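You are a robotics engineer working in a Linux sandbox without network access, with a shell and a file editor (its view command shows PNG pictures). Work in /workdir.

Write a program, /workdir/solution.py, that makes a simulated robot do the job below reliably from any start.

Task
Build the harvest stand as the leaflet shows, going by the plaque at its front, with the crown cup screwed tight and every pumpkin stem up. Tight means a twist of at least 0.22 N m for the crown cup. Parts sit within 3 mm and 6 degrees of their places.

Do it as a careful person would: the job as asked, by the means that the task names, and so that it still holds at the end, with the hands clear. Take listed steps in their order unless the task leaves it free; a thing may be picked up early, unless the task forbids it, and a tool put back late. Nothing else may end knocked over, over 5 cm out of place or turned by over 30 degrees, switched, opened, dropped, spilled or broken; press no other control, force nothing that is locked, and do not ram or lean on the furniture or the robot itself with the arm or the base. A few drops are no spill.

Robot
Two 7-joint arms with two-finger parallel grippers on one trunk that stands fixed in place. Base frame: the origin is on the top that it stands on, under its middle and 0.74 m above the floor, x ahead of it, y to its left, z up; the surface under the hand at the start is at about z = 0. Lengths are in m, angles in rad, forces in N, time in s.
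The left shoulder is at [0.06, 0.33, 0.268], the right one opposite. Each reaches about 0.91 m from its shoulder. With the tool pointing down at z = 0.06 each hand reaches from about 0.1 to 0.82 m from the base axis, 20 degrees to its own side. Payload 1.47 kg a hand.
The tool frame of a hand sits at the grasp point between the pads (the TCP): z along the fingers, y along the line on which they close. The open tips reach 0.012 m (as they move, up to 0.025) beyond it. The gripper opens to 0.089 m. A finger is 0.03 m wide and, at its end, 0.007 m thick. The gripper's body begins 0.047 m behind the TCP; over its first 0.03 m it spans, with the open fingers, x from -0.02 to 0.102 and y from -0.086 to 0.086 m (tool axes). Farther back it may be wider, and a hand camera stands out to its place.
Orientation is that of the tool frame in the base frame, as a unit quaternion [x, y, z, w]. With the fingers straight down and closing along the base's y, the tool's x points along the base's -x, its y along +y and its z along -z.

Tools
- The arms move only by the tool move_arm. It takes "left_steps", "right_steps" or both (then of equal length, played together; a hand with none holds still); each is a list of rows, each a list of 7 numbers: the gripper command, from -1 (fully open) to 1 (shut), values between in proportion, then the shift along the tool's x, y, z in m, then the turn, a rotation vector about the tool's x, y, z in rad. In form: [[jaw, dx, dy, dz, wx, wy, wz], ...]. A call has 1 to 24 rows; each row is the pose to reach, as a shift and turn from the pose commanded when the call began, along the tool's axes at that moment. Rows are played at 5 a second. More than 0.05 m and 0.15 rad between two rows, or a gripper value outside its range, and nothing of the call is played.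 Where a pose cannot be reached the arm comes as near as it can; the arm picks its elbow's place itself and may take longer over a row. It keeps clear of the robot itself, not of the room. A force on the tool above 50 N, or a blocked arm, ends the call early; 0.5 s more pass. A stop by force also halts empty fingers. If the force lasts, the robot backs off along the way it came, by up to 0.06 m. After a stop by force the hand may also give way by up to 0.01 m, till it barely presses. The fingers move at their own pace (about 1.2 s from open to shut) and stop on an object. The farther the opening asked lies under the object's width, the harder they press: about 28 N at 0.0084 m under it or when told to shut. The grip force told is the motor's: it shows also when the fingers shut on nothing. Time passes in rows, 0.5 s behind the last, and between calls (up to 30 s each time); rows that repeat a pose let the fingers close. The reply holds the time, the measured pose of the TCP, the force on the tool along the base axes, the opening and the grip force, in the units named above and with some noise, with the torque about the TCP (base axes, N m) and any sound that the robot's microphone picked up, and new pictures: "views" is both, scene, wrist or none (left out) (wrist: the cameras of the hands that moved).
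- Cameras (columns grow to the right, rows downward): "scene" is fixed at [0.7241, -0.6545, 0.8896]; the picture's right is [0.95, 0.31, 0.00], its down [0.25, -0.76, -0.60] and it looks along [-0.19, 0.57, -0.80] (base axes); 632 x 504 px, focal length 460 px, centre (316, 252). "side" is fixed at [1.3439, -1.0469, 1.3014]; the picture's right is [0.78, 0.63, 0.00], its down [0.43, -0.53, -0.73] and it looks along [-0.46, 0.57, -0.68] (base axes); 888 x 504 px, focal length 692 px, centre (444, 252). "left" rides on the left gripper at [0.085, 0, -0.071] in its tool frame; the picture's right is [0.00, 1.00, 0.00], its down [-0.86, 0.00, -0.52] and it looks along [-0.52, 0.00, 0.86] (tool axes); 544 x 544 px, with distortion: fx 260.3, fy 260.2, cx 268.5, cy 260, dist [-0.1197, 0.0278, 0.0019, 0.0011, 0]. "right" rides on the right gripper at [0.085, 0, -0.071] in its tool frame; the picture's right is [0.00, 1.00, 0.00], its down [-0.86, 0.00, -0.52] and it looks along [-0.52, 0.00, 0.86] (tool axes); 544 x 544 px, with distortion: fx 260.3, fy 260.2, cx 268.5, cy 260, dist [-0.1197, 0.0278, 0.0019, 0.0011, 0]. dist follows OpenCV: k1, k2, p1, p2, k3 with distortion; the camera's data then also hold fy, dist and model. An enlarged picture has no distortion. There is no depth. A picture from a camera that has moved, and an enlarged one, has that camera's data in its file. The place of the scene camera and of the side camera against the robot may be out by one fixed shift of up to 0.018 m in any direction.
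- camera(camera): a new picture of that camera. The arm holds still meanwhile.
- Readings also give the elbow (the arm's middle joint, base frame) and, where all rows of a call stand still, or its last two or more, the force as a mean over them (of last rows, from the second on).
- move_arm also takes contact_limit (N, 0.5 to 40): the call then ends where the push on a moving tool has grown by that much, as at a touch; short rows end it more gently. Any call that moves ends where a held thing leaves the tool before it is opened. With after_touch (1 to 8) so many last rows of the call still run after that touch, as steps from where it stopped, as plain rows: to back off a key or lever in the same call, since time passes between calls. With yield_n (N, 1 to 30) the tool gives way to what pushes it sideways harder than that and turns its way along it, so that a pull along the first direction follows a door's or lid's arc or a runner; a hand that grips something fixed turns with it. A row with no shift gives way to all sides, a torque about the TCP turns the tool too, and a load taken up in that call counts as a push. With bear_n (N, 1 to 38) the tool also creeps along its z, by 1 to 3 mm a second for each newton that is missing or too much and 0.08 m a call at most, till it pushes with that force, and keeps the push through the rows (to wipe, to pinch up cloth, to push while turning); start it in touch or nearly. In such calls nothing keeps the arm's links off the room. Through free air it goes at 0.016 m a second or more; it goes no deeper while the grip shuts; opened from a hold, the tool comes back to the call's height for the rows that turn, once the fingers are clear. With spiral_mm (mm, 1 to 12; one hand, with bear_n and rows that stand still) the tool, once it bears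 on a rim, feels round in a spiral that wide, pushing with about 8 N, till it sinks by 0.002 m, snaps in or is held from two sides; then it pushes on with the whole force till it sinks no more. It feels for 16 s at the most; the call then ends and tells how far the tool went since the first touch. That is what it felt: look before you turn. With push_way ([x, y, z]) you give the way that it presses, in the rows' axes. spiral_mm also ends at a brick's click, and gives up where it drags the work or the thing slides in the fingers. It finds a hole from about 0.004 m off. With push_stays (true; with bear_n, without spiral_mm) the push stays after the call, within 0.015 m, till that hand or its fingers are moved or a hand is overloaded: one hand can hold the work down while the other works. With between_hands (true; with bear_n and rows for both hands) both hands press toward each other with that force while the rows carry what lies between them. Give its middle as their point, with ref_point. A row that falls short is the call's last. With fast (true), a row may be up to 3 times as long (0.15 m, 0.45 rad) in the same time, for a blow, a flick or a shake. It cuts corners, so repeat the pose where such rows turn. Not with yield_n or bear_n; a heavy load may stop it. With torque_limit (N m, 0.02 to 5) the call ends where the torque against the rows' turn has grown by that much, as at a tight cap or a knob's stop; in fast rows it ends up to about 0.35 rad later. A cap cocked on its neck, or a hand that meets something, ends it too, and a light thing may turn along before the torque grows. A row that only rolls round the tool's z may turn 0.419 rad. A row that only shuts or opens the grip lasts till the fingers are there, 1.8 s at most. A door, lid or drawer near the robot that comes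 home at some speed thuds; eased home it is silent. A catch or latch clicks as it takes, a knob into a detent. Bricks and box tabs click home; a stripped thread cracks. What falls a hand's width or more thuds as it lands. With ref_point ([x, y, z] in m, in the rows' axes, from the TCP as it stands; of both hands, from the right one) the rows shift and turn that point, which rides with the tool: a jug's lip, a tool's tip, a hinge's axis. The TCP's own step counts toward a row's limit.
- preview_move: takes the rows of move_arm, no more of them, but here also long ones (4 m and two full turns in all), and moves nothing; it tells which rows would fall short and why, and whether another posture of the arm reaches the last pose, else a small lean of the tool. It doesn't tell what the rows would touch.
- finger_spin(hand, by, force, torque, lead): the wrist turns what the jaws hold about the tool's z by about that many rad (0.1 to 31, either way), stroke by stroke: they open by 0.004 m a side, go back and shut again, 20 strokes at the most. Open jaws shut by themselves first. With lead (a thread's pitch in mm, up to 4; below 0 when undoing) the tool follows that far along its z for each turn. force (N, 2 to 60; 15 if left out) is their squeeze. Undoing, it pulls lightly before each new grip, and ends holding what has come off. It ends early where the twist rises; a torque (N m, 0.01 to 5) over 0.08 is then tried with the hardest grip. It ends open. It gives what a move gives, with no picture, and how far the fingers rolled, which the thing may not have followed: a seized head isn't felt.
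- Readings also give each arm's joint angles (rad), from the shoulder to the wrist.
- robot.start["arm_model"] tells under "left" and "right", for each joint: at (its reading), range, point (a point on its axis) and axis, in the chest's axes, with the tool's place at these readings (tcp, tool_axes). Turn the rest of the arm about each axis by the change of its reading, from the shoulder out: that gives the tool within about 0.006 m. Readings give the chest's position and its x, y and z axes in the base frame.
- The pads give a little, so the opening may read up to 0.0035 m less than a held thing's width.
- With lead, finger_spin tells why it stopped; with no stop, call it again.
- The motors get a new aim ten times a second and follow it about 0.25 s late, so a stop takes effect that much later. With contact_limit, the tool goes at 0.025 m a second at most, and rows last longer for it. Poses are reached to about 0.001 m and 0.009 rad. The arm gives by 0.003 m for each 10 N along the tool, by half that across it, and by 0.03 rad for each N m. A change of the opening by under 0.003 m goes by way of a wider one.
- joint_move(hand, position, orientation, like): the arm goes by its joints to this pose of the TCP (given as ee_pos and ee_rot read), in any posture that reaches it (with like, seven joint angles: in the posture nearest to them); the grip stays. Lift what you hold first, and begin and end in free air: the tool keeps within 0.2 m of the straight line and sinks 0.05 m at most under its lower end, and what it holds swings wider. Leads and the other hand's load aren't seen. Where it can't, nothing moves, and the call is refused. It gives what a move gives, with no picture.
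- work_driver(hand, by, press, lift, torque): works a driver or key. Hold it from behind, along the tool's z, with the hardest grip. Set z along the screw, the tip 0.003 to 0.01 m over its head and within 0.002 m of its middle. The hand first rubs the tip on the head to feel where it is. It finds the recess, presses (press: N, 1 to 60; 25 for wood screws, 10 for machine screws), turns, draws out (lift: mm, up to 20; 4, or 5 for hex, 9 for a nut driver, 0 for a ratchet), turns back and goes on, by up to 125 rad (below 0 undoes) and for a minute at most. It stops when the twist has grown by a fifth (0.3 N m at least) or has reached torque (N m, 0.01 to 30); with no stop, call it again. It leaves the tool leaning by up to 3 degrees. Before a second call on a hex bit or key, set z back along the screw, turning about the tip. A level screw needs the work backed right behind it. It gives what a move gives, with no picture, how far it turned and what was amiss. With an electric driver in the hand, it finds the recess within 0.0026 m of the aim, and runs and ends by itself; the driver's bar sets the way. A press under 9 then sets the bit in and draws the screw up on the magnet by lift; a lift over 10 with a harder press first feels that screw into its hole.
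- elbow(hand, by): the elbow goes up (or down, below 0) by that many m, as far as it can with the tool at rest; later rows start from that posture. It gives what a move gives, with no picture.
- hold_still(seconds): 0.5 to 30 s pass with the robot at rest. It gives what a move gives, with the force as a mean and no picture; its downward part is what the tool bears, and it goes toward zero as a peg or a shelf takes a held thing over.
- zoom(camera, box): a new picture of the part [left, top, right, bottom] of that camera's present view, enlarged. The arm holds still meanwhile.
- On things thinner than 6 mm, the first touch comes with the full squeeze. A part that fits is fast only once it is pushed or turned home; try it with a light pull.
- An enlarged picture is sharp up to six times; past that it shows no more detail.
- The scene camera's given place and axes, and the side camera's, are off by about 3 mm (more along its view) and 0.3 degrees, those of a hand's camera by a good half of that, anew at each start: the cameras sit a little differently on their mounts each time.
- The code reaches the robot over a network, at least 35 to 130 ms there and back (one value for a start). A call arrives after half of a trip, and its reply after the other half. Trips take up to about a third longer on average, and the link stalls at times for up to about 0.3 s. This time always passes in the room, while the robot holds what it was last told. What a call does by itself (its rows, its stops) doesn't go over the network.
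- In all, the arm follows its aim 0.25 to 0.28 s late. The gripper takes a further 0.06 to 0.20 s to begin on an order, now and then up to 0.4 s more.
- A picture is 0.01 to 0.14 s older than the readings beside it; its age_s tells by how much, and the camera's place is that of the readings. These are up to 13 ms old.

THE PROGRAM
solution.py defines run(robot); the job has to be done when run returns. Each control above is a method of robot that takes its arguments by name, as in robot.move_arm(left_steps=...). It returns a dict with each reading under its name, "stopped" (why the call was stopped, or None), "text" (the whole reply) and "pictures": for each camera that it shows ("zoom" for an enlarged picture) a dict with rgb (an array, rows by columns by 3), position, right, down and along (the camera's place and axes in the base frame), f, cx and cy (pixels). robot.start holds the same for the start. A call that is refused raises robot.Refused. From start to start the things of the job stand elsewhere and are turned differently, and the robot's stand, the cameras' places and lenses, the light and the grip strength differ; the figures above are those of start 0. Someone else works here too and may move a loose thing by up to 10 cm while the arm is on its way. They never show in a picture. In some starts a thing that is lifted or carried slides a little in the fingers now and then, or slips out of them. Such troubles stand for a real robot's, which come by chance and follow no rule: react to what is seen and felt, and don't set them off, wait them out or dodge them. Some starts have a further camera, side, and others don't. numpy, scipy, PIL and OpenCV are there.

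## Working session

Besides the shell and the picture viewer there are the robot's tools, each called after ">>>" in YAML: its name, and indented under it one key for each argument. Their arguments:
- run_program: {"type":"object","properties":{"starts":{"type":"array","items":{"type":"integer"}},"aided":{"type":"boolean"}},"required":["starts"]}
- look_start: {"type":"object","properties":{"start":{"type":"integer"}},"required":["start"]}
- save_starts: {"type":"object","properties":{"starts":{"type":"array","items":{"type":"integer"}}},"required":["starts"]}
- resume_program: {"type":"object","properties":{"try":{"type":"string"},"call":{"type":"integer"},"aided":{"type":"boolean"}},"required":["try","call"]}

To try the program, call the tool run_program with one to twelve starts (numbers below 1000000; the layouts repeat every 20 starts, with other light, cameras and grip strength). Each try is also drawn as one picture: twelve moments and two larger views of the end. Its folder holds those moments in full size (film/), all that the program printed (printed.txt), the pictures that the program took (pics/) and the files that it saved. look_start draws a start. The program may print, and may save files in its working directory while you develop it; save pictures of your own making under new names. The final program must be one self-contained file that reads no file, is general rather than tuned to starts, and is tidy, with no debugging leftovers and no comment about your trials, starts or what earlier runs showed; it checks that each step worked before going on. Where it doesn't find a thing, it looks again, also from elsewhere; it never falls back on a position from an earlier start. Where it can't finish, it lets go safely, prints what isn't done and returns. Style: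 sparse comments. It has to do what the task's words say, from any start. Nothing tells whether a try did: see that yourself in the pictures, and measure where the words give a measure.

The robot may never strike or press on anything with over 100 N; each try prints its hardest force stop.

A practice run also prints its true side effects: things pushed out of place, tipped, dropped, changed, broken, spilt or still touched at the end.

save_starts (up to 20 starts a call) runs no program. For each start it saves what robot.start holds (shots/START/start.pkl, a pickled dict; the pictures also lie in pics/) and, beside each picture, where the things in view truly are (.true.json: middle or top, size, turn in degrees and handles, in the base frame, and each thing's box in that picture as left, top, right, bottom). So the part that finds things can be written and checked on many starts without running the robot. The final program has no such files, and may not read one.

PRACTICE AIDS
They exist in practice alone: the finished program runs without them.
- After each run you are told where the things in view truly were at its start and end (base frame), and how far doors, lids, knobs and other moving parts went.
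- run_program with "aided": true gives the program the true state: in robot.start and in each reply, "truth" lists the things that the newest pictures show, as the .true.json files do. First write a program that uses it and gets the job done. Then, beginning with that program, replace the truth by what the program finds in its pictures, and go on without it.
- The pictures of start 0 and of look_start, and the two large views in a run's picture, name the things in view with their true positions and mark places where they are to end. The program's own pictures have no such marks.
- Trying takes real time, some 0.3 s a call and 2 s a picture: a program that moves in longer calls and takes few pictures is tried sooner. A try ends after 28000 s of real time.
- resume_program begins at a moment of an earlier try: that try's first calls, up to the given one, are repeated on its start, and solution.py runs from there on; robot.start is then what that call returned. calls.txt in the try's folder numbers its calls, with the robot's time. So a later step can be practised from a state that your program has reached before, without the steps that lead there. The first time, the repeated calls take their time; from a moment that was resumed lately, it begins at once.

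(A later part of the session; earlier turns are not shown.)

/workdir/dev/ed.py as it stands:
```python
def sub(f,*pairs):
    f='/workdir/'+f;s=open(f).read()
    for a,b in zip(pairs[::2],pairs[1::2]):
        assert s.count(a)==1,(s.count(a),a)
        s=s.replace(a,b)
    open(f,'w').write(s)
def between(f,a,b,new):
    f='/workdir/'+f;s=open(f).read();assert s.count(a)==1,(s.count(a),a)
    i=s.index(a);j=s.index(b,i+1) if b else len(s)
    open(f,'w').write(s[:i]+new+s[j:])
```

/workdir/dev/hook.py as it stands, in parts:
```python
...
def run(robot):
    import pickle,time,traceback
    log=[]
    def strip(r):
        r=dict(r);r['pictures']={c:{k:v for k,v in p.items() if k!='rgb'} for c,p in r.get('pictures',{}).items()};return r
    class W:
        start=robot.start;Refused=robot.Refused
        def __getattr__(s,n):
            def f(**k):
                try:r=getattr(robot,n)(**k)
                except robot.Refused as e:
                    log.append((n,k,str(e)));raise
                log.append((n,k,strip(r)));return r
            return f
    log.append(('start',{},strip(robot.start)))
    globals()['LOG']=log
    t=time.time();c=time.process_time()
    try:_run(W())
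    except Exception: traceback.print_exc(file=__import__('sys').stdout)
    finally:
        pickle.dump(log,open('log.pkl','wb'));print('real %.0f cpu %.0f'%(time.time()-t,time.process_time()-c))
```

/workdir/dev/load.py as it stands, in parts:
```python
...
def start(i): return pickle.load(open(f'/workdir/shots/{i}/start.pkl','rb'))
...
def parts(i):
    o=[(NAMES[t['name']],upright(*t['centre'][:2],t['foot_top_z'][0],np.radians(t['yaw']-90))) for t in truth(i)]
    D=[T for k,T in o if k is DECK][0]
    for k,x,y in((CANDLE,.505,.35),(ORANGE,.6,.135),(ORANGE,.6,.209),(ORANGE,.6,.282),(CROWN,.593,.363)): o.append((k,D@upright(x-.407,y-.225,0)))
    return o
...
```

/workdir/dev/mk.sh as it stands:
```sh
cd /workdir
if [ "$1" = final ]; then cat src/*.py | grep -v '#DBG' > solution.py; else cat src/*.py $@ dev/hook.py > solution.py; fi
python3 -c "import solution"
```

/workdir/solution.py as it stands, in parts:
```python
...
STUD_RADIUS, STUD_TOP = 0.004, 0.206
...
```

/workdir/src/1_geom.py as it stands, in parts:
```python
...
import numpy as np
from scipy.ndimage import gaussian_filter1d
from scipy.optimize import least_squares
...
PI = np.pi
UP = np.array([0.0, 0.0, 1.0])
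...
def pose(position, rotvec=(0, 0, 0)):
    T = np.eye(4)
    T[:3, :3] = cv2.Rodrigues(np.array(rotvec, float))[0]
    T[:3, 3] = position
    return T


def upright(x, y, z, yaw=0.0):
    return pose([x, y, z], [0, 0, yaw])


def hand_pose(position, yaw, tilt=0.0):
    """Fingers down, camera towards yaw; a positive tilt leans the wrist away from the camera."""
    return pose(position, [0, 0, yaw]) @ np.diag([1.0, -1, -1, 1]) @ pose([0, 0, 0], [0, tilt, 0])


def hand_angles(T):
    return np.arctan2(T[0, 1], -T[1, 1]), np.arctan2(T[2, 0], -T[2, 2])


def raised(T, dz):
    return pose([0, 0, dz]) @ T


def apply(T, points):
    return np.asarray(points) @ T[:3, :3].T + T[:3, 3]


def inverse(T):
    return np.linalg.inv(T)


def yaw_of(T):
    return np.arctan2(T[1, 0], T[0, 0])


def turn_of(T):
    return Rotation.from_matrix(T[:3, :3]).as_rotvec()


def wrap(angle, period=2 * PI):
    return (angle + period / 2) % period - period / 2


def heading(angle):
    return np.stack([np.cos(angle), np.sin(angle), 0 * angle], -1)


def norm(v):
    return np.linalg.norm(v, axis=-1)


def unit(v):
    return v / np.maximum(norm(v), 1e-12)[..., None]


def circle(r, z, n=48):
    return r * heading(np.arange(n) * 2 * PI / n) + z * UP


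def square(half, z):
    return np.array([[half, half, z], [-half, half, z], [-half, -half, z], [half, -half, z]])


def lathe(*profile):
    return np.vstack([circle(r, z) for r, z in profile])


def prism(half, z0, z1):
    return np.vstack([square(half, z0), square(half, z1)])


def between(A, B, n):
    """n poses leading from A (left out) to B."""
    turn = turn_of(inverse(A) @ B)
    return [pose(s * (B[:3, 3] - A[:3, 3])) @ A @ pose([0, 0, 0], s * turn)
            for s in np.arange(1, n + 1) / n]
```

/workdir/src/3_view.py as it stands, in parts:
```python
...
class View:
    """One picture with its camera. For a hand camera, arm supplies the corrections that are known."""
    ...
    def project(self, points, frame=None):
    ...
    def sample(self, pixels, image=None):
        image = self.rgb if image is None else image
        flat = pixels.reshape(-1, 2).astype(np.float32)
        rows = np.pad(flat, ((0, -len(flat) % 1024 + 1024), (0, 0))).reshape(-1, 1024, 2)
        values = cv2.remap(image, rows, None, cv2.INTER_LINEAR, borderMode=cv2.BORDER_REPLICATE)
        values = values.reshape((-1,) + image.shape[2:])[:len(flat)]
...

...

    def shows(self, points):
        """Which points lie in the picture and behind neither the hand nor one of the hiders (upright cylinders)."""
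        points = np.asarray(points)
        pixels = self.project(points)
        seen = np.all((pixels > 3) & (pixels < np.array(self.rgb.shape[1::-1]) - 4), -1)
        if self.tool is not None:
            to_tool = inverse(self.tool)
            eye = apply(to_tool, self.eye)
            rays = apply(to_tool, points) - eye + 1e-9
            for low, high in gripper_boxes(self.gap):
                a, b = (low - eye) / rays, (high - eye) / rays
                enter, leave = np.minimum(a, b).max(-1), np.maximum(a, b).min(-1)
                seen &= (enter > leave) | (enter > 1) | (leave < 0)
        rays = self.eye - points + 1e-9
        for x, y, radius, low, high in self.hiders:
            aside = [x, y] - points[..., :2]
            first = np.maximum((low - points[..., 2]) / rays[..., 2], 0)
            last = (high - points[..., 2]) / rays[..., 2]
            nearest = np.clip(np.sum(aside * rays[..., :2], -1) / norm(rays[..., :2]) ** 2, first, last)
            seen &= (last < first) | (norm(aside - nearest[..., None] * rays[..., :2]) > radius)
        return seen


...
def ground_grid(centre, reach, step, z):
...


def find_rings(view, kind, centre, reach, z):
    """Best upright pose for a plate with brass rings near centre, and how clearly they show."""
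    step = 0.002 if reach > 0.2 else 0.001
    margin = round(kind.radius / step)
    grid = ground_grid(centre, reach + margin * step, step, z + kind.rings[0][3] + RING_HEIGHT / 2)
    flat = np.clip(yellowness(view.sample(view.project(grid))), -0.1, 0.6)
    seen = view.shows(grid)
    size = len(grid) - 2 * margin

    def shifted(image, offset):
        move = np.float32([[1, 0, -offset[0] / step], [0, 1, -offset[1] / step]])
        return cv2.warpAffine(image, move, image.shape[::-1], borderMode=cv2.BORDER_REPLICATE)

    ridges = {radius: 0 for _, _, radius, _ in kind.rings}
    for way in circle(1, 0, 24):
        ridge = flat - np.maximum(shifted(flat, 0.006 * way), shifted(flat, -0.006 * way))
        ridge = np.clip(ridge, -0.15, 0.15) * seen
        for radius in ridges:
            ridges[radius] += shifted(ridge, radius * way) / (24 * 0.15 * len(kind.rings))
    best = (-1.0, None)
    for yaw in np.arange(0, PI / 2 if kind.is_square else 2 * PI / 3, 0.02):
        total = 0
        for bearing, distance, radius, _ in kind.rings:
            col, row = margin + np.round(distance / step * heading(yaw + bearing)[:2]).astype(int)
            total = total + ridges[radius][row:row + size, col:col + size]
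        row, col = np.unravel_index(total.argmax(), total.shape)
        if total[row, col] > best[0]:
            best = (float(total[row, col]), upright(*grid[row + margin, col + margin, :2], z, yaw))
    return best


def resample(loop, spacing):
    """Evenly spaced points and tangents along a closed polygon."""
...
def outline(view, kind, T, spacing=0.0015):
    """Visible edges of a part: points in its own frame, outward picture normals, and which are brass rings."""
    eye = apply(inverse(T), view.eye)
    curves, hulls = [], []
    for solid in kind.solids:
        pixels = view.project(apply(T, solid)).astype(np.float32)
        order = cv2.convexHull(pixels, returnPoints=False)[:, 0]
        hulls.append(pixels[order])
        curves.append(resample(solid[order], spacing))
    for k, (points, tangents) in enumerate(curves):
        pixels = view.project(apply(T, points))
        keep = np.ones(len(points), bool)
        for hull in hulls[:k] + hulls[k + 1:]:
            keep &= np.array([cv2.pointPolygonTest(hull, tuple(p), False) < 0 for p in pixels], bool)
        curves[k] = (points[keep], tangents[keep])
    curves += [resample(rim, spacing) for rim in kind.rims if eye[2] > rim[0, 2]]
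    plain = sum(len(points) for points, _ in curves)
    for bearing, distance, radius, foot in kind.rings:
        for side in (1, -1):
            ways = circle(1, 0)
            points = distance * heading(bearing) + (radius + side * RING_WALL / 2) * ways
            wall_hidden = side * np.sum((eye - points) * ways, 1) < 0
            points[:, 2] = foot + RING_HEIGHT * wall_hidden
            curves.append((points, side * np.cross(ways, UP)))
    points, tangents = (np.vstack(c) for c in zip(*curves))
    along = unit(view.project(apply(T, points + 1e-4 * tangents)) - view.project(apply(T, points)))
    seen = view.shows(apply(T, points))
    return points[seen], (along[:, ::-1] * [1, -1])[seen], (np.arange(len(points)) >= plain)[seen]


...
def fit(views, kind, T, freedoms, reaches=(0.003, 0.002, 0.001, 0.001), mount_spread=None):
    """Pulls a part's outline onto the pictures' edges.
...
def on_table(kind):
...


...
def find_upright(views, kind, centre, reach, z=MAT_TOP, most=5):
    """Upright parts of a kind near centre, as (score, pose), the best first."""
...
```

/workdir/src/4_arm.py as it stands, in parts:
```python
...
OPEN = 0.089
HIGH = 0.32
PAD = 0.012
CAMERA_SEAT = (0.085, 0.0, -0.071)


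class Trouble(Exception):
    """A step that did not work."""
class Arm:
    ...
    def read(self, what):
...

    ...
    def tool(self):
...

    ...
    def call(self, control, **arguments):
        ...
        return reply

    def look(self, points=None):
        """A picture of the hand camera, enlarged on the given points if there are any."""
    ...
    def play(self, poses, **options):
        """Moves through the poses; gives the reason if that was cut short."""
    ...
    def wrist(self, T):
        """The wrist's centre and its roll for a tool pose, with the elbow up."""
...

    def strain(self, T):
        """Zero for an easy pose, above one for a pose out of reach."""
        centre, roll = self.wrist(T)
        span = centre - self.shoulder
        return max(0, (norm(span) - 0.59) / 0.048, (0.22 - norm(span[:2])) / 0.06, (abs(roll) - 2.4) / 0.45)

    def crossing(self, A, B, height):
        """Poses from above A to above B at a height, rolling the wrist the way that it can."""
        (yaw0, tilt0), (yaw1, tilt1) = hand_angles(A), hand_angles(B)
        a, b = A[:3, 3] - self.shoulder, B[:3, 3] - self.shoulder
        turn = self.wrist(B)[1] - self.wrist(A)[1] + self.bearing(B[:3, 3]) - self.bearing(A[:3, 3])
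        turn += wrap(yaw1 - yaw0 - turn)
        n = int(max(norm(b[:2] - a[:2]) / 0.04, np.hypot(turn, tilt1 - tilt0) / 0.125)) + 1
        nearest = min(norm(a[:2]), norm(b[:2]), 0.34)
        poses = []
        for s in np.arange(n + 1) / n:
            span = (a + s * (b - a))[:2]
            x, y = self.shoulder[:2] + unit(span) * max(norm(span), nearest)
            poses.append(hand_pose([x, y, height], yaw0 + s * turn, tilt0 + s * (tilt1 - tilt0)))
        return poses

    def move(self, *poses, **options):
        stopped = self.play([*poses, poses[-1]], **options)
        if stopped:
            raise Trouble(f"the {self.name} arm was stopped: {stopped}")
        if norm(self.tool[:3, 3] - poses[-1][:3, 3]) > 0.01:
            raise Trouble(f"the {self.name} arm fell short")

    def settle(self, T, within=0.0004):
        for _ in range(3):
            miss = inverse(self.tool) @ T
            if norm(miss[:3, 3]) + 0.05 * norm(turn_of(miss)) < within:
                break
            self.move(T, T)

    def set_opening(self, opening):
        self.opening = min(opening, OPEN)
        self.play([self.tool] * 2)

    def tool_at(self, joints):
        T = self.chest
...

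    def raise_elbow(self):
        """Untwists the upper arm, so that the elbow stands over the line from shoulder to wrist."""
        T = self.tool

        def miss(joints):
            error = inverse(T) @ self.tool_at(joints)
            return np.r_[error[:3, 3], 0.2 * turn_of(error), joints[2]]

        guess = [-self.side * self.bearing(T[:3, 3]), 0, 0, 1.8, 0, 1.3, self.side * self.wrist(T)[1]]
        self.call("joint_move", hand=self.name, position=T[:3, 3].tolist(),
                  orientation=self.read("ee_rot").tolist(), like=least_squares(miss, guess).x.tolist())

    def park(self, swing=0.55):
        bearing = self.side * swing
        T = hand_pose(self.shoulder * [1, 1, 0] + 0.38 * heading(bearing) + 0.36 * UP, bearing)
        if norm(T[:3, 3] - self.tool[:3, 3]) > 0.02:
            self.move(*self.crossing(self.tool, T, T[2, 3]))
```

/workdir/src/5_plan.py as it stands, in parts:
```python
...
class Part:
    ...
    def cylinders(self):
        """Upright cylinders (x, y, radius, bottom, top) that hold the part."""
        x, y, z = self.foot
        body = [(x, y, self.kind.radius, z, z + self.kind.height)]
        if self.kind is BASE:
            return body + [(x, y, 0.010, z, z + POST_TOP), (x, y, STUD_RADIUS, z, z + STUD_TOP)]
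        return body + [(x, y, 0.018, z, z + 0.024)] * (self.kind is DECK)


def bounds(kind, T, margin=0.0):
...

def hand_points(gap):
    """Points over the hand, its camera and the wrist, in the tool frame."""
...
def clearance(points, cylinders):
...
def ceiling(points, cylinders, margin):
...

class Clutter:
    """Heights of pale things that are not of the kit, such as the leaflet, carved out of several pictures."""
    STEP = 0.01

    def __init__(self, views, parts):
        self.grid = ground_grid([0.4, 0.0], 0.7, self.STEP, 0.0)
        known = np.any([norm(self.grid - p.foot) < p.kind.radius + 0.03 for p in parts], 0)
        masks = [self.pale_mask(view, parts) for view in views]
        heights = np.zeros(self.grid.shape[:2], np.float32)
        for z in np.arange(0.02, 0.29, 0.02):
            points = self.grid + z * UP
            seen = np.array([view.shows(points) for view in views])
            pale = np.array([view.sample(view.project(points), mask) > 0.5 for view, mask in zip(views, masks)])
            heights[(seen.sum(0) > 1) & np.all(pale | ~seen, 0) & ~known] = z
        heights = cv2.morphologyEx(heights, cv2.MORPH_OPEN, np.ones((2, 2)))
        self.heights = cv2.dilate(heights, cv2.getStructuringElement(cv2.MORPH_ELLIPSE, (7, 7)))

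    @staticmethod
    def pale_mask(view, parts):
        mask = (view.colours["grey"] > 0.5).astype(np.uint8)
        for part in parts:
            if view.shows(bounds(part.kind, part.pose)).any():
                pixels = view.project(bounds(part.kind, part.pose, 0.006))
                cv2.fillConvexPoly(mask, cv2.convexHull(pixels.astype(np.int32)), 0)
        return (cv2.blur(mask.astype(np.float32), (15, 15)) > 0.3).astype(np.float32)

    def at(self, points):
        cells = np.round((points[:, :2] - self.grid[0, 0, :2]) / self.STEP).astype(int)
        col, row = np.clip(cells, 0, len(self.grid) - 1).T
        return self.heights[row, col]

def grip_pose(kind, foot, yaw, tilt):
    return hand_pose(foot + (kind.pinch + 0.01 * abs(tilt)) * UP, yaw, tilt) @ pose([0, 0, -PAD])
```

View /workdir/dev/z.jpg

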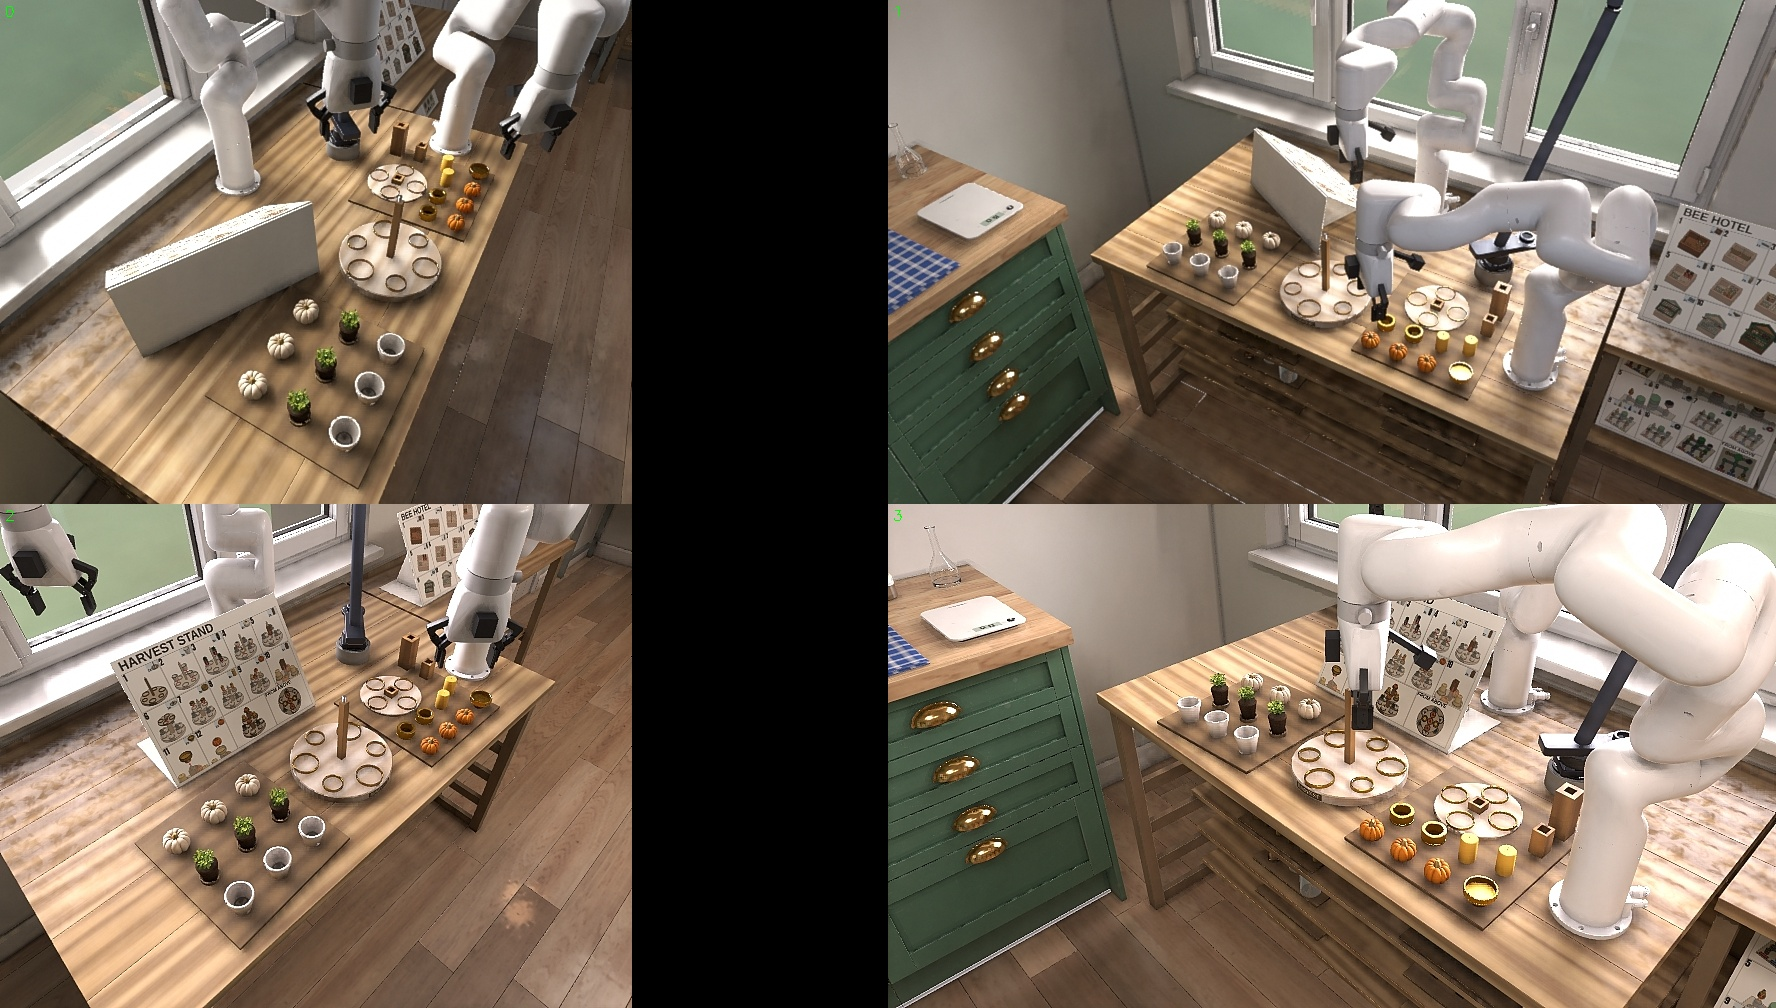

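```bash
cd /workdir && cat > src/2_kit.py <<'E'
# ---------------------------------------------------------------- the kit

MAT_TOP = 0.008
BASE_TOP = 0.024
POST_TOP, STUD_TOP = 0.1911, 0.206
BORE = 0.0089
RING_HEIGHT, RING_WALL = 0.0056, 0.0026
LEANS = (0.0, -0.13, -0.26, 0.17, 0.33, 0.48)


@dataclass(frozen=True, eq=False)
class Kind:
    """A part's shape, in a frame at the middle of its foot."""
    name: str
    radius: float
    height: float
    solids: tuple          # convex pieces, as vertices
    rims: tuple = ()       # closed edges that show from above
    rings: tuple = ()      # brass rings: bearing, distance, mean radius
    marks: tuple = ()      # colours and points that have them, the main colour first
    floor: float = 0.0     # height at which other parts stand on or in it
    width: float = 0.0     # between the pads
    pinch: float = 0.0     # height at which the pads hold it
    tilts: tuple = LEANS   # leans of the hand that suit it
    is_square: bool = False


def gourd(radius, bulge, height):
    angles = np.linspace(-PI / 2, PI / 2, 13)
    return lathe(*zip(radius - bulge + bulge * np.cos(angles), height / 2 * (1 + np.sin(angles))))


def spacer(name, width, height, pinch, tilts):
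    return Kind(name, 0.707 * width, height, (prism(width / 2, 0, height),),
                rims=(square(width / 2, height), square(BORE, height)),
                marks=(("wood", circle(width / 4 + 0.006, height, 12)), ("hole", circle(0.005, height, 8))),
                width=width, pinch=pinch, tilts=tilts, is_square=True)


BASE = Kind("stand base", 0.119, BASE_TOP,
            (prism(0.00775, BASE_TOP, POST_TOP), lathe((0.00375, POST_TOP), (0.00375, 0.2052), (0.003, STUD_TOP))),
            rims=(circle(0.003, STUD_TOP),), floor=BASE_TOP,
            rings=tuple((k * PI / 3, 0.085, 0.02195 if k % 2 else 0.02895) for k in range(6)))
POT = Kind("thumb pot", 0.026, 0.046,
           (lathe((0.0175, 0), (0.025, 0.0385)), lathe((0.026, 0.0385), (0.026, 0.045), (0.025, 0.046))),
           rims=(circle(0.0225, 0.046),), floor=0.005, width=0.052, pinch=0.040,
           marks=(("pale", circle(0.024, 0.045, 12)), ("grey", circle(0.007, 0.042, 8)),
                  ("grey", circle(0.002, 0.042, 4))))
PLUG = Kind("thyme plug", 0.021, 0.081, (lathe((0.0144, 0), (0.0206, 0.0438)),),
            rims=(circle(0.0179, 0.0475), circle(0.0206, 0.0438)), width=0.0412, pinch=0.048,
            marks=(("green", circle(0.009, 0.072, 12)),))
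WHITE = Kind("white pumpkin", 0.026, 0.043, (gourd(0.026, 0.0124, 0.037),), width=0.052, pinch=0.022,
             marks=(("pale", circle(0.018, 0.028, 12)), ("stem", circle(0.002, 0.040, 4))))
LONG = spacer("long spacer", 0.036, 0.095, 0.081, (0.7,))
DECK = Kind("round deck", 0.082, 0.012, (prism(0.014, 0.006, 0.024),),
            rims=(square(0.014, 0.024), square(BORE, 0.024)), floor=0.006,
            rings=tuple((k * PI / 2, 0.055, 0.025) for k in range(4)),
            width=0.028, pinch=0.0225, tilts=(0.5,), is_square=True)
CUP = Kind("candle cup", 0.0225, 0.022, (lathe((0.020, 0), (0.0223, 0.0036), (0.0223, 0.0205), (0.0213, 0.022)),),
           rims=(circle(0.0167, 0.022), circle(0.0213, 0.022)), floor=0.004, width=0.045, pinch=0.020,
           marks=(("yellow", circle(0.0195, 0.021, 16)),))
CANDLE = Kind("candle", 0.015, 0.046, (lathe((0.0135, 0), (0.015, 0.0015), (0.015, 0.044), (0.0135, 0.046)),),
              rims=(circle(0.0135, 0.046),), width=0.030, pinch=0.036,
              marks=(("wax", np.vstack([circle(0.011, 0.044, 8), circle(0.011, 0.015, 8)])),))
ORANGE = Kind("orange pumpkin", 0.022, 0.040, (gourd(0.0218, 0.0098, 0.0307),), width=0.0436, pinch=0.021,
              marks=(("orange", circle(0.016, 0.020, 16)),))
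SHORT = spacer("short spacer", 0.028, 0.050, 0.044, (0.0, 0.25))
CROWN = Kind("crown cup", 0.0275, 0.031,
             (lathe((0.0133, 0), (0.0133, 0.015)), lathe((0.022, 0.015), (0.0271, 0.0205), (0.0271, 0.030))),
             rims=(circle(0.0243, 0.031),), floor=0.019, width=0.055, pinch=0.026, tilts=(0.0,),
             marks=(("yellow", np.vstack([circle(0.025, 0.029, 16), circle(0.01, 0.029, 4)])),))
KIT = {DECK: 1, POT: 3, PLUG: 3, WHITE: 3, ORANGE: 3, CANDLE: 2, CROWN: 1, CUP: 2, LONG: 1, SHORT: 1}


E
cd dev && cat > a.py <<'E'
from ed import *
sub('src/1_geom.py','import gaussian_filter1d','import gaussian_filter1d, grey_dilation, maximum_filter1d')
sub('src/3_view.py','def shows(self, points):','def shows(self, points, hiders=()):','for x, y, radius, low, high in self.hiders:','for x, y, radius, low, high in [*self.hiders, *hiders]:',
'z + kind.rings[0][3] + RING_HEIGHT / 2','z + kind.floor + RING_HEIGHT / 2','for _, _, radius, _ in kind.rings','for _, _, radius in kind.rings',
'for bearing, distance, radius, _ in kind.rings','for bearing, distance, radius in kind.rings','for bearing, distance, radius, foot in kind.rings','for bearing, distance, radius in kind.rings',
'points[:, 2] = foot + RING','points[:, 2] = kind.floor + RING',
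'''    plain = sum(''','''    if kind.is_square and eye[2] > kind.height:
        points, tangents = resample(square(BORE, 0), spacing / 2)
        through = np.abs(points + (eye - points) * kind.rims[0][0, 2] / eye[2])[:, :2].max(1) < BORE
        curves.append((points[through], tangents[through]))
    plain = sum(''',
'''    seen = view.shows(apply(T, points))
''','''    x, y, z = apply(T, 0.065 * UP)
    leaves = [(x, y, 0.017, z - 0.015, z + 0.015)] * (kind is PLUG)
    seen = view.shows(apply(T, points), leaves)
''')
open('/workdir/src/3_view.py','a').write('''def stereo_points(first, second):
    """Points above the table, from two pictures whose cameras stand side by side along x."""
    step = 0.0025
    grid = ground_grid(first.eye, 1.0, step, 0.0)
    flats = [view.sample(view.project(grid), np.sqrt(255 * view.rgb[..., 1])).astype(np.uint8)
             for view in (first, second)]
    matcher = cv2.StereoSGBM_create(-16, 96, 7, 400, 1600, disp12MaxDiff=1, uniquenessRatio=25,
                                    speckleWindowSize=600, speckleRange=1)
    shift = matcher.compute(*flats) / 16 * step
    detail = cv2.blur(np.abs(cv2.Sobel(flats[0], cv2.CV_32F, 1, 0)), (7, 7))
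    sure = (shift > 0) & (detail > 12)
    grid, shift = grid[sure], shift[sure, None]
    points = grid + shift / (shift + norm(second.eye - first.eye)) * (first.eye - grid)
    return points[first.shows(points) & second.shows(points)]


''')
between('src/5_plan.py','class Clutter:','def grip_pose','''class Clutter:
    """A height map of what stands about and is not of the kit, such as the leaflet."""
    STEP, CORNER, SIZE = 0.01, np.array([-0.4, -1.0]), 200

    def __init__(self, points, parts):
        points = points[(points[:, 2] > 0.03) & (points[:, 2] < 0.3)]
        for part in parts:
            points = points[norm((points - part.foot)[:, :2]) > part.kind.radius + 0.03]
        heights, counts = np.zeros((2, self.SIZE, self.SIZE))
        np.maximum.at(heights, self.cells(points), points[:, 2])
        np.add.at(counts, self.cells(points), 1)
        flanks = -2.5 * np.maximum(norm(ground_grid([0, 0], 0.12, self.STEP, 0.0)) - 0.025, 0)
        self.heights = grey_dilation(heights * (counts > 5), structure=flanks)

    def cells(self, points):
        return tuple(np.clip(np.round((points[:, :2] - self.CORNER) / self.STEP).astype(int), 0, self.SIZE - 1).T)

    def at(self, points):
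        return self.heights[self.cells(points)]


''')
between('src/4_arm.py','    def strain(self, T):','    def set_opening','''    def strain(self, T):
        """Zero for an easy pose, above one where the arm is overstretched, overturned or leans far back."""
        centre, roll = self.wrist(T)
        span = centre - self.shoulder
        bend = (UPPER_ARM ** 2 + span @ span - FOREARM ** 2) / (2 * UPPER_ARM * norm(span))
        lean = np.arctan2(span[2], norm(span[:2])) + np.arccos(np.clip(bend, -1, 1)) + 0.177 - PI / 2
        return max(0, (norm(span) - 0.59) / 0.048, (0.22 - norm(span[:2])) / 0.05,
                   (abs(roll) - 2.4) / 0.45, (lean - 0.38) / 0.18)

    def crossing(self, A, B):
        """Level poses from under A to under B that keep off the shoulder and roll the wrist the way that it can."""
        def span(T):
            return (self.wrist(T)[0] - self.shoulder) * [1, 1, 0]

        (yaw0, tilt0), (yaw1, tilt1) = hand_angles(A), hand_angles(B)
        a, b = A[:3, 3] * [1, 1, 0], B[:3, 3] * [1, 1, 0]
        turn = self.wrist(B)[1] - self.wrist(A)[1] + self.bearing(b) - self.bearing(a)
        turn += wrap(yaw1 - yaw0 - turn)
        n = int(max(norm(b - a) / 0.035, np.hypot(turn, tilt1 - tilt0) / 0.125)) + 1
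        nearest = min(norm(span(A)), norm(span(B)), 0.28)
        poses = [hand_pose(a + s * (b - a), yaw0 + s * turn, tilt0 + s * (tilt1 - tilt0)) for s in np.arange(n + 1) / n]
        return [pose(unit(span(T)) * max(nearest - norm(span(T)), 0)) @ T for T in poses]

    def move(self, *poses, **options):
        """Moves through the poses and eases into the last."""
        *way, before, last = self.tool, *poses
        n = int(norm((last - before)[:3, 3]) / 0.004)
        stopped = self.play([*poses[:-1], *between(before, last, max(n, 1))[:-1][::-1][:4:3][::-1], last, last], **options)
        if stopped:
            raise Trouble(f"the {self.name} arm was stopped: {stopped}")
        if norm((self.tool - last)[:3, 3]) > 0.01:
            raise Trouble(f"the {self.name} arm fell short")

    def settle(self, T, point):
        """Corrects the pose until a point of the tool frame stands right over its place."""
        for _ in range(6):
            if np.abs(apply(self.tool, point) - apply(T, point))[:2].max() < 0.0004:
                break
            self.move(T)

''')
between('src/4_arm.py','    def raise_elbow(self):','    def park(','''    def raise_elbow(self):
        """Untwists the upper arm in small steps, so that the elbow stands over the line from shoulder to wrist."""
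        def miss(joints, T, twist):
            error = inverse(T) @ self.tool_at(joints)
            return np.r_[error[:3, 3], 0.2 * turn_of(error), joints[2] - twist]

        for _ in range(5):
            joints = self.read("joint angles")
            if abs(joints[2]) < 0.35:
                break
            like = least_squares(miss, joints, args=(self.tool, joints[2] - np.clip(joints[2], -0.6, 0.6))).x
            try:
                self.call("joint_move", hand=self.name, position=self.read("ee_pos").tolist(),
                          orientation=self.read("ee_rot").tolist(), like=like.tolist())
            except self.robot.Refused:
                break

''')
sub('src/4_arm.py','CAMERA_SEAT = (0.085, 0.0, -0.071)\n','CAMERA_SEAT = (0.085, 0.0, -0.071)\nUPPER_ARM, FOREARM = 0.2977, 0.351\n',
'''        *way, before, last = self.tool, *poses
        n = int(norm((last - before)[:3, 3]) / 0.004)
        stopped = self.play([*poses[:-1], *between(before, last, max(n, 1))[:-1][::-1][:4:3][::-1], last, last], **options)
''','''        last = poses[-1]
        back = ([self.tool, *poses][-2] - last)[:3, 3]
        easing = [pose(unit(back) * rest) @ last for rest in (0.012, 0.003) if norm(back) > 1.5 * rest]
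        stopped = self.play([*poses[:-1], *easing, last, last], **options)
''')
E
python3 a.py; tail -12 ../src/3_view.py | head -3; grep -n "def stereo_points" -B4 ../src/3_view.py
cat > ../src/6_job.py <<'E'
# ---------------------------------------------------------------- the job

MOUNT_SPREAD = np.array([0.003, 0.003, 0.004, 0.004, 0.004, 0.004])
NARROWING = (0.006, 0.004, 0.003, 0.002, 0.001, 0.0006, 0.0004)


def dbg(*a):  #DBG
    print(len(globals().get("LOG", [])) - 1, *[np.round(x, 2).tolist() if isinstance(x, (np.ndarray, float)) else x for x in a])  #DBG
class Builder:
    def __init__(self, robot):
        self.robot = robot
        readings = dict(robot.start)
        self.arms = [Arm(robot, readings, name) for name in ("left", "right")]
        self.parts = []
        self.base = None
        self.clutter = None
        self.held = None
        self.in_hand = None

    # ---- moving

    def obstacles(self, without=None):
        robot = [(-0.03, 0.0, 0.07, 0.0, 0.2)] + [(*arm.shoulder[:2], 0.065, 0.0, 0.34) for arm in self.arms]
        return robot + [c for part in self.parts if part not in (without, self.held) for c in part.cylinders()]

    def make_room(self, arm, T):
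        other = next(a for a in self.arms if a is not arm)
        crowded = min(norm((P[:3, 3] - other.shoulder)[:2]) for P in (T, arm.tool)) < 0.4
        swing = min(PI / 2, 1.7 + other.side * yaw_of(self.base.pose)) if crowded else 0.55
        if other.side * other.bearing(other.tool[:3, 3]) < swing - 0.05 or other.tool[2, 3] < 0.3:
            bearing = other.side * swing
            self.glide(other, hand_pose(other.shoulder * [1, 1, 0] + 0.39 * heading(bearing) + HIGH * UP, bearing))

    def glide(self, arm, T):
        """Goes up, across and down to T, over whatever stands in the way."""
        way = arm.crossing(arm.tool, T)
        heights = np.linspace(arm.tool[2, 3], T[2, 3], len(way))
        if self.clutter is None:
            heights = np.maximum(heights, HIGH)
        else:
            body = hand_points(max(arm.gap, arm.opening))
            if self.held:
                body = np.vstack([body, bounds(self.held.kind, self.in_hand)[::3], self.in_hand[:3, 3]])
            for k, P in enumerate(way):
                points = apply(P, body)
                tops = np.maximum(ceiling(points, self.obstacles()[3:], 0.02), self.clutter.at(points))
                heights[k] = max(heights[k], min((np.maximum(tops, 0.06) + 0.025 - points[:, 2]).max(), HIGH))
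            heights = maximum_filter1d(heights, 3)
            heights = np.minimum(np.maximum.accumulate(heights), np.maximum.accumulate(heights[::-1])[::-1])
        way = [raised(P, height) for P, height in zip(way, heights)]
        arm.move(*way[:1], *way[:-1], *[way[-1]] * 2 * int(heights[-1] > T[2, 3] + 0.002), T)

    def travel(self, arm, T):
        self.make_room(arm, T)
        self.glide(arm, T)
        if not self.held:
            arm.raise_elbow()

    @staticmethod
    def viewpoint(arm, target, yaw, height, standoff):
        """An easy pose with the camera about standoff from the target in the direction yaw."""
        def place(turn, extra, tilt):
            eye = [target[0], target[1], height] + (standoff + extra) * heading(yaw + turn)
            return hand_pose(eye, yaw + turn, tilt) @ pose(-arm.camera[:3, 3])

        def cost(option):
            turn, extra, tilt = option
            return 3 * arm.strain(place(*option)) + abs(turn) + 5 * abs(extra) + tilt

        return place(*min(product(np.arange(-12, 13) * 0.25, (-0.04, 0, 0.05, 0.1, 0.15), (0, 0.2, 0.4)), key=cost))

    # ---- looking

    def calibrate(self, arm):
        """Measures the hand camera's seat and colour cast, and the base, from three sides of the post."""
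        bearing = arm.bearing(self.base.foot)
        self.travel(arm, hand_pose(self.base.foot + HIGH * UP, bearing - arm.side * 2.0))
        score, guess = find_rings(arm.look(), BASE, self.base.foot, 0.14, 0.0)
        views = []
        for turn in (2.0, 0.0, -2.0):
            T = hand_pose(guess[:3, 3] + 0.255 * UP, bearing - arm.side * turn)
            arm.move(*[raised(P, arm.tool[2, 3]) for P in arm.crossing(arm.tool, T)], T)
            views.append(arm.look(apply(guess, lathe((0.03, 0.16), (0.03, 0.215)))))
            views.append(arm.look(bounds(BASE, guess)))
        results = []
        for third in range(3):
            for view in views:
                view.mount = np.eye(4)
            T, match = fit(views, BASE, guess @ upright(0, 0, 0, third * 2 * PI / 3), on_table(BASE), NARROWING, MOUNT_SPREAD)
            results.append((match, T, views[0].mount))
        match, self.base.pose, arm.mount = max(results, key=lambda result: result[0])
        plate = apply(self.base.pose, circle(0.04, BASE_TOP))
        arm.cast = -np.diff(np.log(np.median([view.sample(view.project(plate)) for view in views[1::2]], (0, 1)) + 8))
        dbg("calib", arm.name, score, np.array([r[0] for r in results]), self.base.foot * 1000, np.degrees(yaw_of(self.base.pose)), arm.mount[:3, 3] * 1000, turn_of(arm.mount) * 1000)  #DBG

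    def register(self, views, centre, reach):
        """Adds the parts that the pictures show and that are still missing."""
        missing = {kind: n - sum(p.kind is kind for p in self.parts) for kind, n in KIT.items()}
        found = [(score + (kind is DECK), kind, T) for kind in KIT if missing[kind]
                 for score, T in find_upright(views, kind, centre, reach) if score > 0.55]
        for score, kind, T in sorted(found, key=lambda f: -f[0]):
            free = all(norm((T[:3, 3] - p.foot)[:2]) > 0.8 * (kind.radius + p.kind.radius) for p in self.parts)
            if missing[kind] and free:
                missing[kind] -= 1
                self.parts.append(Part(kind, T))

    @staticmethod
    def scan(arm):
        first = arm.look()
        arm.move(pose([-0.035, 0, 0]) @ arm.tool)
        return stereo_points(arm.look(), first)

    def survey(self):
        views = [arm.lens for arm in self.arms] + [View(self.robot.start["pictures"]["scene"])]
        score, T = max((find_rings(view, BASE, [0.45, 0.0], 0.45, 0.0) for view in views), key=lambda f: f[0])
        self.base = Part(BASE, T)
        self.parts.append(self.base)
        points = []
        for arm in self.arms:
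            arm.move(raised(arm.tool, max(HIGH - arm.tool[2, 3], 0)))
            arm.raise_elbow()
        for arm in self.arms:
            self.calibrate(arm)
            front = yaw_of(self.base.pose)
            self.travel(arm, self.viewpoint(arm, self.base.foot, front + arm.side * 0.6, 0.42, 0.1))
            points.append(self.scan(arm))
            target = self.base.foot + 0.31 * heading(front + arm.side * PI / 2)
            views = []
            for turn in (-1.0, 0.3):
                self.travel(arm, self.viewpoint(arm, target, front + arm.side * turn, 0.45, 0.1))
                views.append(arm.look(target + circle(0.22, 0.05)))
                points.append(self.scan(arm))
            self.register(views, target, 0.27)
        self.clutter = Clutter(np.vstack(points), self.parts)
        dbg("missing", [k.name for k, n in KIT.items() if n > sum(p.kind is k for p in self.parts)])  #DBG

    def look_at(self, arm, part, margin=0.01, also=()):
        view = arm.look(np.vstack([bounds(part.kind, part.pose, margin), *also]))
        self.hide_others(view, part)
        return view

    def hide_others(self, view, part):
        view.hiders = []
        for other in self.parts:
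            if other is self.held:
                other.pose = view.tool @ self.in_hand
            if other is not part:
                view.hiders += [(x, y, r + 0.001, low + 0.002, high) for x, y, r, low, high in other.cylinders()
                                if high > part.foot[2] + 0.008]

    def shift(self, part, T):
        """Notes a new pose for a part and for all that it carries."""
        change = T @ inverse(part.pose)
        part.pose = T
        for other in self.parts:
            if other.support is part:
                self.shift(other, change @ other.pose)

    def measure_held(self, arm):
        kind = self.held.kind
        view = arm.look(bounds(kind, arm.tool @ self.in_hand, 0.012))
        freedoms = [[0.004, 0, 0, 0, 0, 0], [0, 0.001, 0, 0, 0, 0], [0, 0, 0.004, 0, 0, 0]]
        if kind not in (WHITE, ORANGE):
            freedoms.append([-0.1 * kind.pinch, 0, 0, 0, 0.1, 0])
        T, match = fit([view], kind, view.tool @ self.in_hand, freedoms, (0.004, 0.003, 0.002, 0.001, 0.001))
        change = inverse(view.tool @ self.in_hand) @ T
        dbg("   held", change[:3, 3] * 1000, np.degrees(turn_of(change)[1]), match, arm.gap * 1000)  #DBG
        self.in_hand = inverse(view.tool) @ T

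    # ---- choosing a grip

    def awkwardness(self, arm, T, body, cylinders, rise):
        points = apply(T, body)
        tight = max(0.0, 0.02 - clearance(points, cylinders)) / 0.008
        buried = np.clip((self.clutter.at(points) - points[:, 2]).max() / 0.01, 0, 10)
        strain = max(arm.strain(T), arm.strain(raised(T, rise)))
        return tight ** 2 + buried + 2 * strain + 20 * (strain > 1)

    def best_yaw(self, arm, part, T, tilt, spare, rise, liked):
        """The cost and the hand's yaw for holding the part where it stands at T."""
        kind, foot = part.kind, T[:3, 3]
        body = hand_points(kind.width + spare)
        cylinders = [c for c in self.obstacles(part) if c[4] > foot[2] + 0.012
                     and (norm(c[:2] - foot[:2]) > 0.01 or c[2] < 0.012)]
        yaws = yaw_of(T) + np.arange(0, 2 * PI, PI / 2 if kind.is_square else PI / 18)
        return min((self.awkwardness(arm, grip_pose(kind, foot, yaw, tilt), body, cylinders, rise)
                    + 0.1 * abs(wrap(yaw - liked)), yaw) for yaw in yaws)

    def plan(self, part, target, entry):
        options = []
        for arm, tilt in product(self.arms, part.kind.tilts):
            place_cost, place_yaw = self.best_yaw(arm, part, target, tilt, 0.012, entry + 0.05, arm.bearing(target[:3, 3]))
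            pick_cost, pick_yaw = self.best_yaw(arm, part, part.pose, tilt, 0.022, 0.12, arm.bearing(part.foot))
            cost = place_cost + pick_cost + 2 * abs(tilt) + norm((part.foot - arm.shoulder)[:2])
            options.append((cost, arm, tilt, pick_yaw, place_yaw))
        return min(options, key=lambda option: option[0])

    # ---- handling

    def pick(self, arm, part, yaw, tilt):
        kind = part.kind
        turn = yaw - yaw_of(part.pose)
        arm.opening = kind.width + 0.022
        hover = kind.height - kind.pinch + 0.028 + 0.012 * (kind is DECK)
        self.travel(arm, raised(grip_pose(kind, part.foot, yaw, tilt), hover + 0.06))
        far = self.look_at(arm, part, 0.03)
        found = find_upright([far], kind, part.foot, 0.015, part.foot[2], 1)
        if not found or found[0][0] < 0.45:
            raise Trouble(f"the {kind.name} is not where it was {found}")
        T = found[0][1]
        part.pose = upright(*T[:3, 3], yaw_of(part.pose) + wrap(yaw_of(T) - yaw_of(part.pose), PI / 2))
        arm.move(raised(grip_pose(kind, part.foot, yaw, tilt), hover))
        near = self.look_at(arm, part)
        part.pose, match = fit([far, near], kind, part.pose, on_table(kind))
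        dbg("  pick", part.foot * 1000, found[0][0], match, "free z", fit([far, near], kind, part.pose, np.eye(6)[:3] * .01)[0][2, 3] * 1000)  #DBG
        if kind.is_square:
            yaw = yaw_of(part.pose) + turn
        grip = grip_pose(kind, part.foot, yaw, tilt)
        arm.move(raised(grip, hover), grip, contact_limit=5)
        arm.set_opening(kind.width - 0.014)
        dbg("   gap", arm.gap * 1000, float(arm.read("finger_force")), (inverse(grip) @ arm.tool)[:3, 3] * 1000, arm.read("ft_force"))  #DBG
        self.held, self.in_hand = part, inverse(arm.tool) @ upright(*part.foot, yaw)
        self.in_hand = pose(self.in_hand[:3, 3] * [1, 0, 1]) @ pose([0, 0, 0], turn_of(inverse(grip) @ upright(0, 0, 0, yaw)))
        arm.move(raised(arm.tool, 0.004), raised(arm.tool, 0.02))
        self.measure_held(arm)

    def place(self, arm, support, seat, yaw, entry):
        part, kind = self.held, self.held.kind
        turn = upright(0, 0, 0, yaw - yaw_of(support.pose))

        def aim(height):
            return raised(support.pose @ pose(seat) @ turn @ inverse(self.in_hand), height)

        self.travel(arm, aim(entry + 0.05))
        if kind in (SHORT, CROWN):
            view = arm.look(apply(support.pose, lathe((0.03, 0.16), (0.03, 0.215))))
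            self.hide_others(view, support)
        else:
            view = self.look_at(arm, support)
        T, match = fit([view], support.kind, support.pose, on_table(support.kind) * [0.3, 0.3, 0, 0, 0, 0.05])
        dbg("   support", (T - support.pose)[:2, 3] * 1000, np.degrees(yaw_of(inverse(support.pose) @ T)), match, len(outline(view, support.kind, T)[0]))  #DBG
        if match > 0.5 and len(outline(view, support.kind, T)[0]) > 25:
            self.shift(support, T)
        self.measure_held(arm)
        on_post = kind.is_square
        if on_post:
            arm.move(aim(entry + 0.02))
        arm.move(aim(entry + 0.003), contact_limit=4)
        self.measure_held(arm)
        arm.settle(aim(entry + 0.002), self.in_hand[:3, 3])
        end = -0.001
        if support.kind in (POT, CROWN):
            lowest = apply(aim(0), hand_points(arm.gap))[:, 2].min()
            end = max(end, support.foot[2] + support.kind.height + 0.001 - lowest)
        heights = np.r_[entry - 0.002, np.arange(entry - 0.02, end + 0.008, -0.02), [end + 0.004] * (entry > 0.01), end + 0.002, end, end]
        stopped = arm.play([aim(h) for h in sorted(heights, reverse=True)], contact_limit=4)
        left = (arm.tool - aim(0))[:3, 3]
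        dbg("   down", stopped, left * 1000, arm.read("ft_force"))  #DBG
        if kind is CROWN:
            for _ in range(3):
                r = arm.call("finger_spin", hand=arm.name, by=31, lead=1.25, torque=0.3)
                dbg(r["stopped"], r["text"][:400], (arm.tool - aim(0))[:3, 3] * 1000, {k: v for k, v in r.items() if k not in self.robot.start})
                if r["stopped"]:
                    break
        elif left[2] > end + 0.004:
            raise Trouble("not seated")
        arm.set_opening(kind.width + 0.012)
        self.held, part.support, part.pose = None, support, support.pose @ pose(seat)
        arm.move(raised(arm.tool, 0.02), raised(arm.tool, kind.height - kind.pinch + 0.06 + 0.06 * (kind is DECK)))
        view = self.look_at(arm, part, 0.02)
        T, match = fit([view], kind, part.pose, on_table(kind))
        dbg("   check", (T - part.pose)[:2, 3] * 1000, np.degrees(yaw_of(inverse(part.pose) @ T)), match, "free", (fit([view], kind, T, np.eye(6)[:3] * .01)[0] - part.pose)[:3, 3] * 1000)  #DBG
        if match > 0.4:
            part.pose = T

    def install(self, kind, support, seat, entry):
        """Sets one part of a kind at seat (in the support's frame); it meets the support entry above that."""
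        part = min((p for p in self.parts if p.kind is kind and p.support is None),
                   key=lambda p: norm(p.foot - self.base.foot))
        cost, arm, tilt, pick_yaw, place_yaw = self.plan(part, support.pose @ pose(seat), entry)
        dbg(kind.name, arm.name, cost, "tilt", tilt, np.degrees(wrap(np.array([pick_yaw, place_yaw]))))  #DBG
        self.pick(arm, part, pick_yaw, tilt)
        self.place(arm, support, seat, place_yaw, entry)
        return part

    def build(self):
        def rings(kind):
            return [distance * heading(bearing) + kind.floor * UP for bearing, distance, _ in kind.rings]

        def on_post(kind, z):
            return self.install(kind, self.base, z * UP, (STUD_TOP if kind is CROWN else POST_TOP) - z)

        def into(kind, support):
            return self.install(kind, support, support.kind.floor * UP, support.kind.height - support.kind.floor)

        self.survey()
        if not globals().get("SKIP_LOWER"):
            pots = [self.install(POT, self.base, seat, RING_HEIGHT) for seat in rings(BASE)[1::2]]
            for pot in pots:
                into(PLUG, pot)
            for seat in rings(BASE)[::2]:
                self.install(WHITE, self.base, seat, RING_HEIGHT)
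        on_post(LONG, BASE_TOP)
        deck = on_post(DECK, BASE_TOP + LONG.height)
        cups = [self.install(CUP, deck, seat, RING_HEIGHT) for seat in rings(DECK)[1::2]]
        for cup in cups:
            into(CANDLE, cup)
        for seat in rings(DECK)[::2]:
            self.install(ORANGE, deck, seat, RING_HEIGHT)
        on_post(SHORT, 0.143)
        into(ORANGE, on_post(CROWN, 0.193))


def run(robot):
    Builder(robot).build()
E
python3 - <<'E'
from ed import *
between('src/4_arm.py','    def park(','','\n')
sub('src/4_arm.py','HIGH = 0.32','HIGH = 0.34')
sub('src/5_plan.py','(x, y, STUD_RADIUS, z','(x, y, 0.004, z')
sub('dev/hook.py',"    t=time.time();c=time.process_time()\n","""    t=time.time();c=time.process_time()
    init=Builder.__init__
    def keep(s,r):
        init(s,r);globals()['B']=s
    Builder.__init__=keep
""","        pickle.dump(log,","""        pickle.dump(dict(arms={a.name:(a.mount,a.cast) for a in B.arms},parts=[(p.kind.name,p.pose) for p in B.parts],clutter=B.clutter and B.clutter.heights),open('state.pkl','wb'))
        pickle.dump(log,""")
E
cd .. && sh dev/mk.sh
```

```text
    flats = [view.sample(view.project(grid), np.sqrt(255 * view.rgb[..., 1])).astype(np.uint8)
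             for view in (first, second)]
    matcher = cv2.StereoSGBM_create(-16, 96, 7, 400, 1600, disp12MaxDiff=1, uniquenessRatio=25,
308-        found.append((float(np.sqrt(colour_score(showing, kind, T[:3, 3]) * match)), T))
309-    return sorted(found, key=lambda result: -result[0])
310-
311-
312:def stereo_points(first, second):
```

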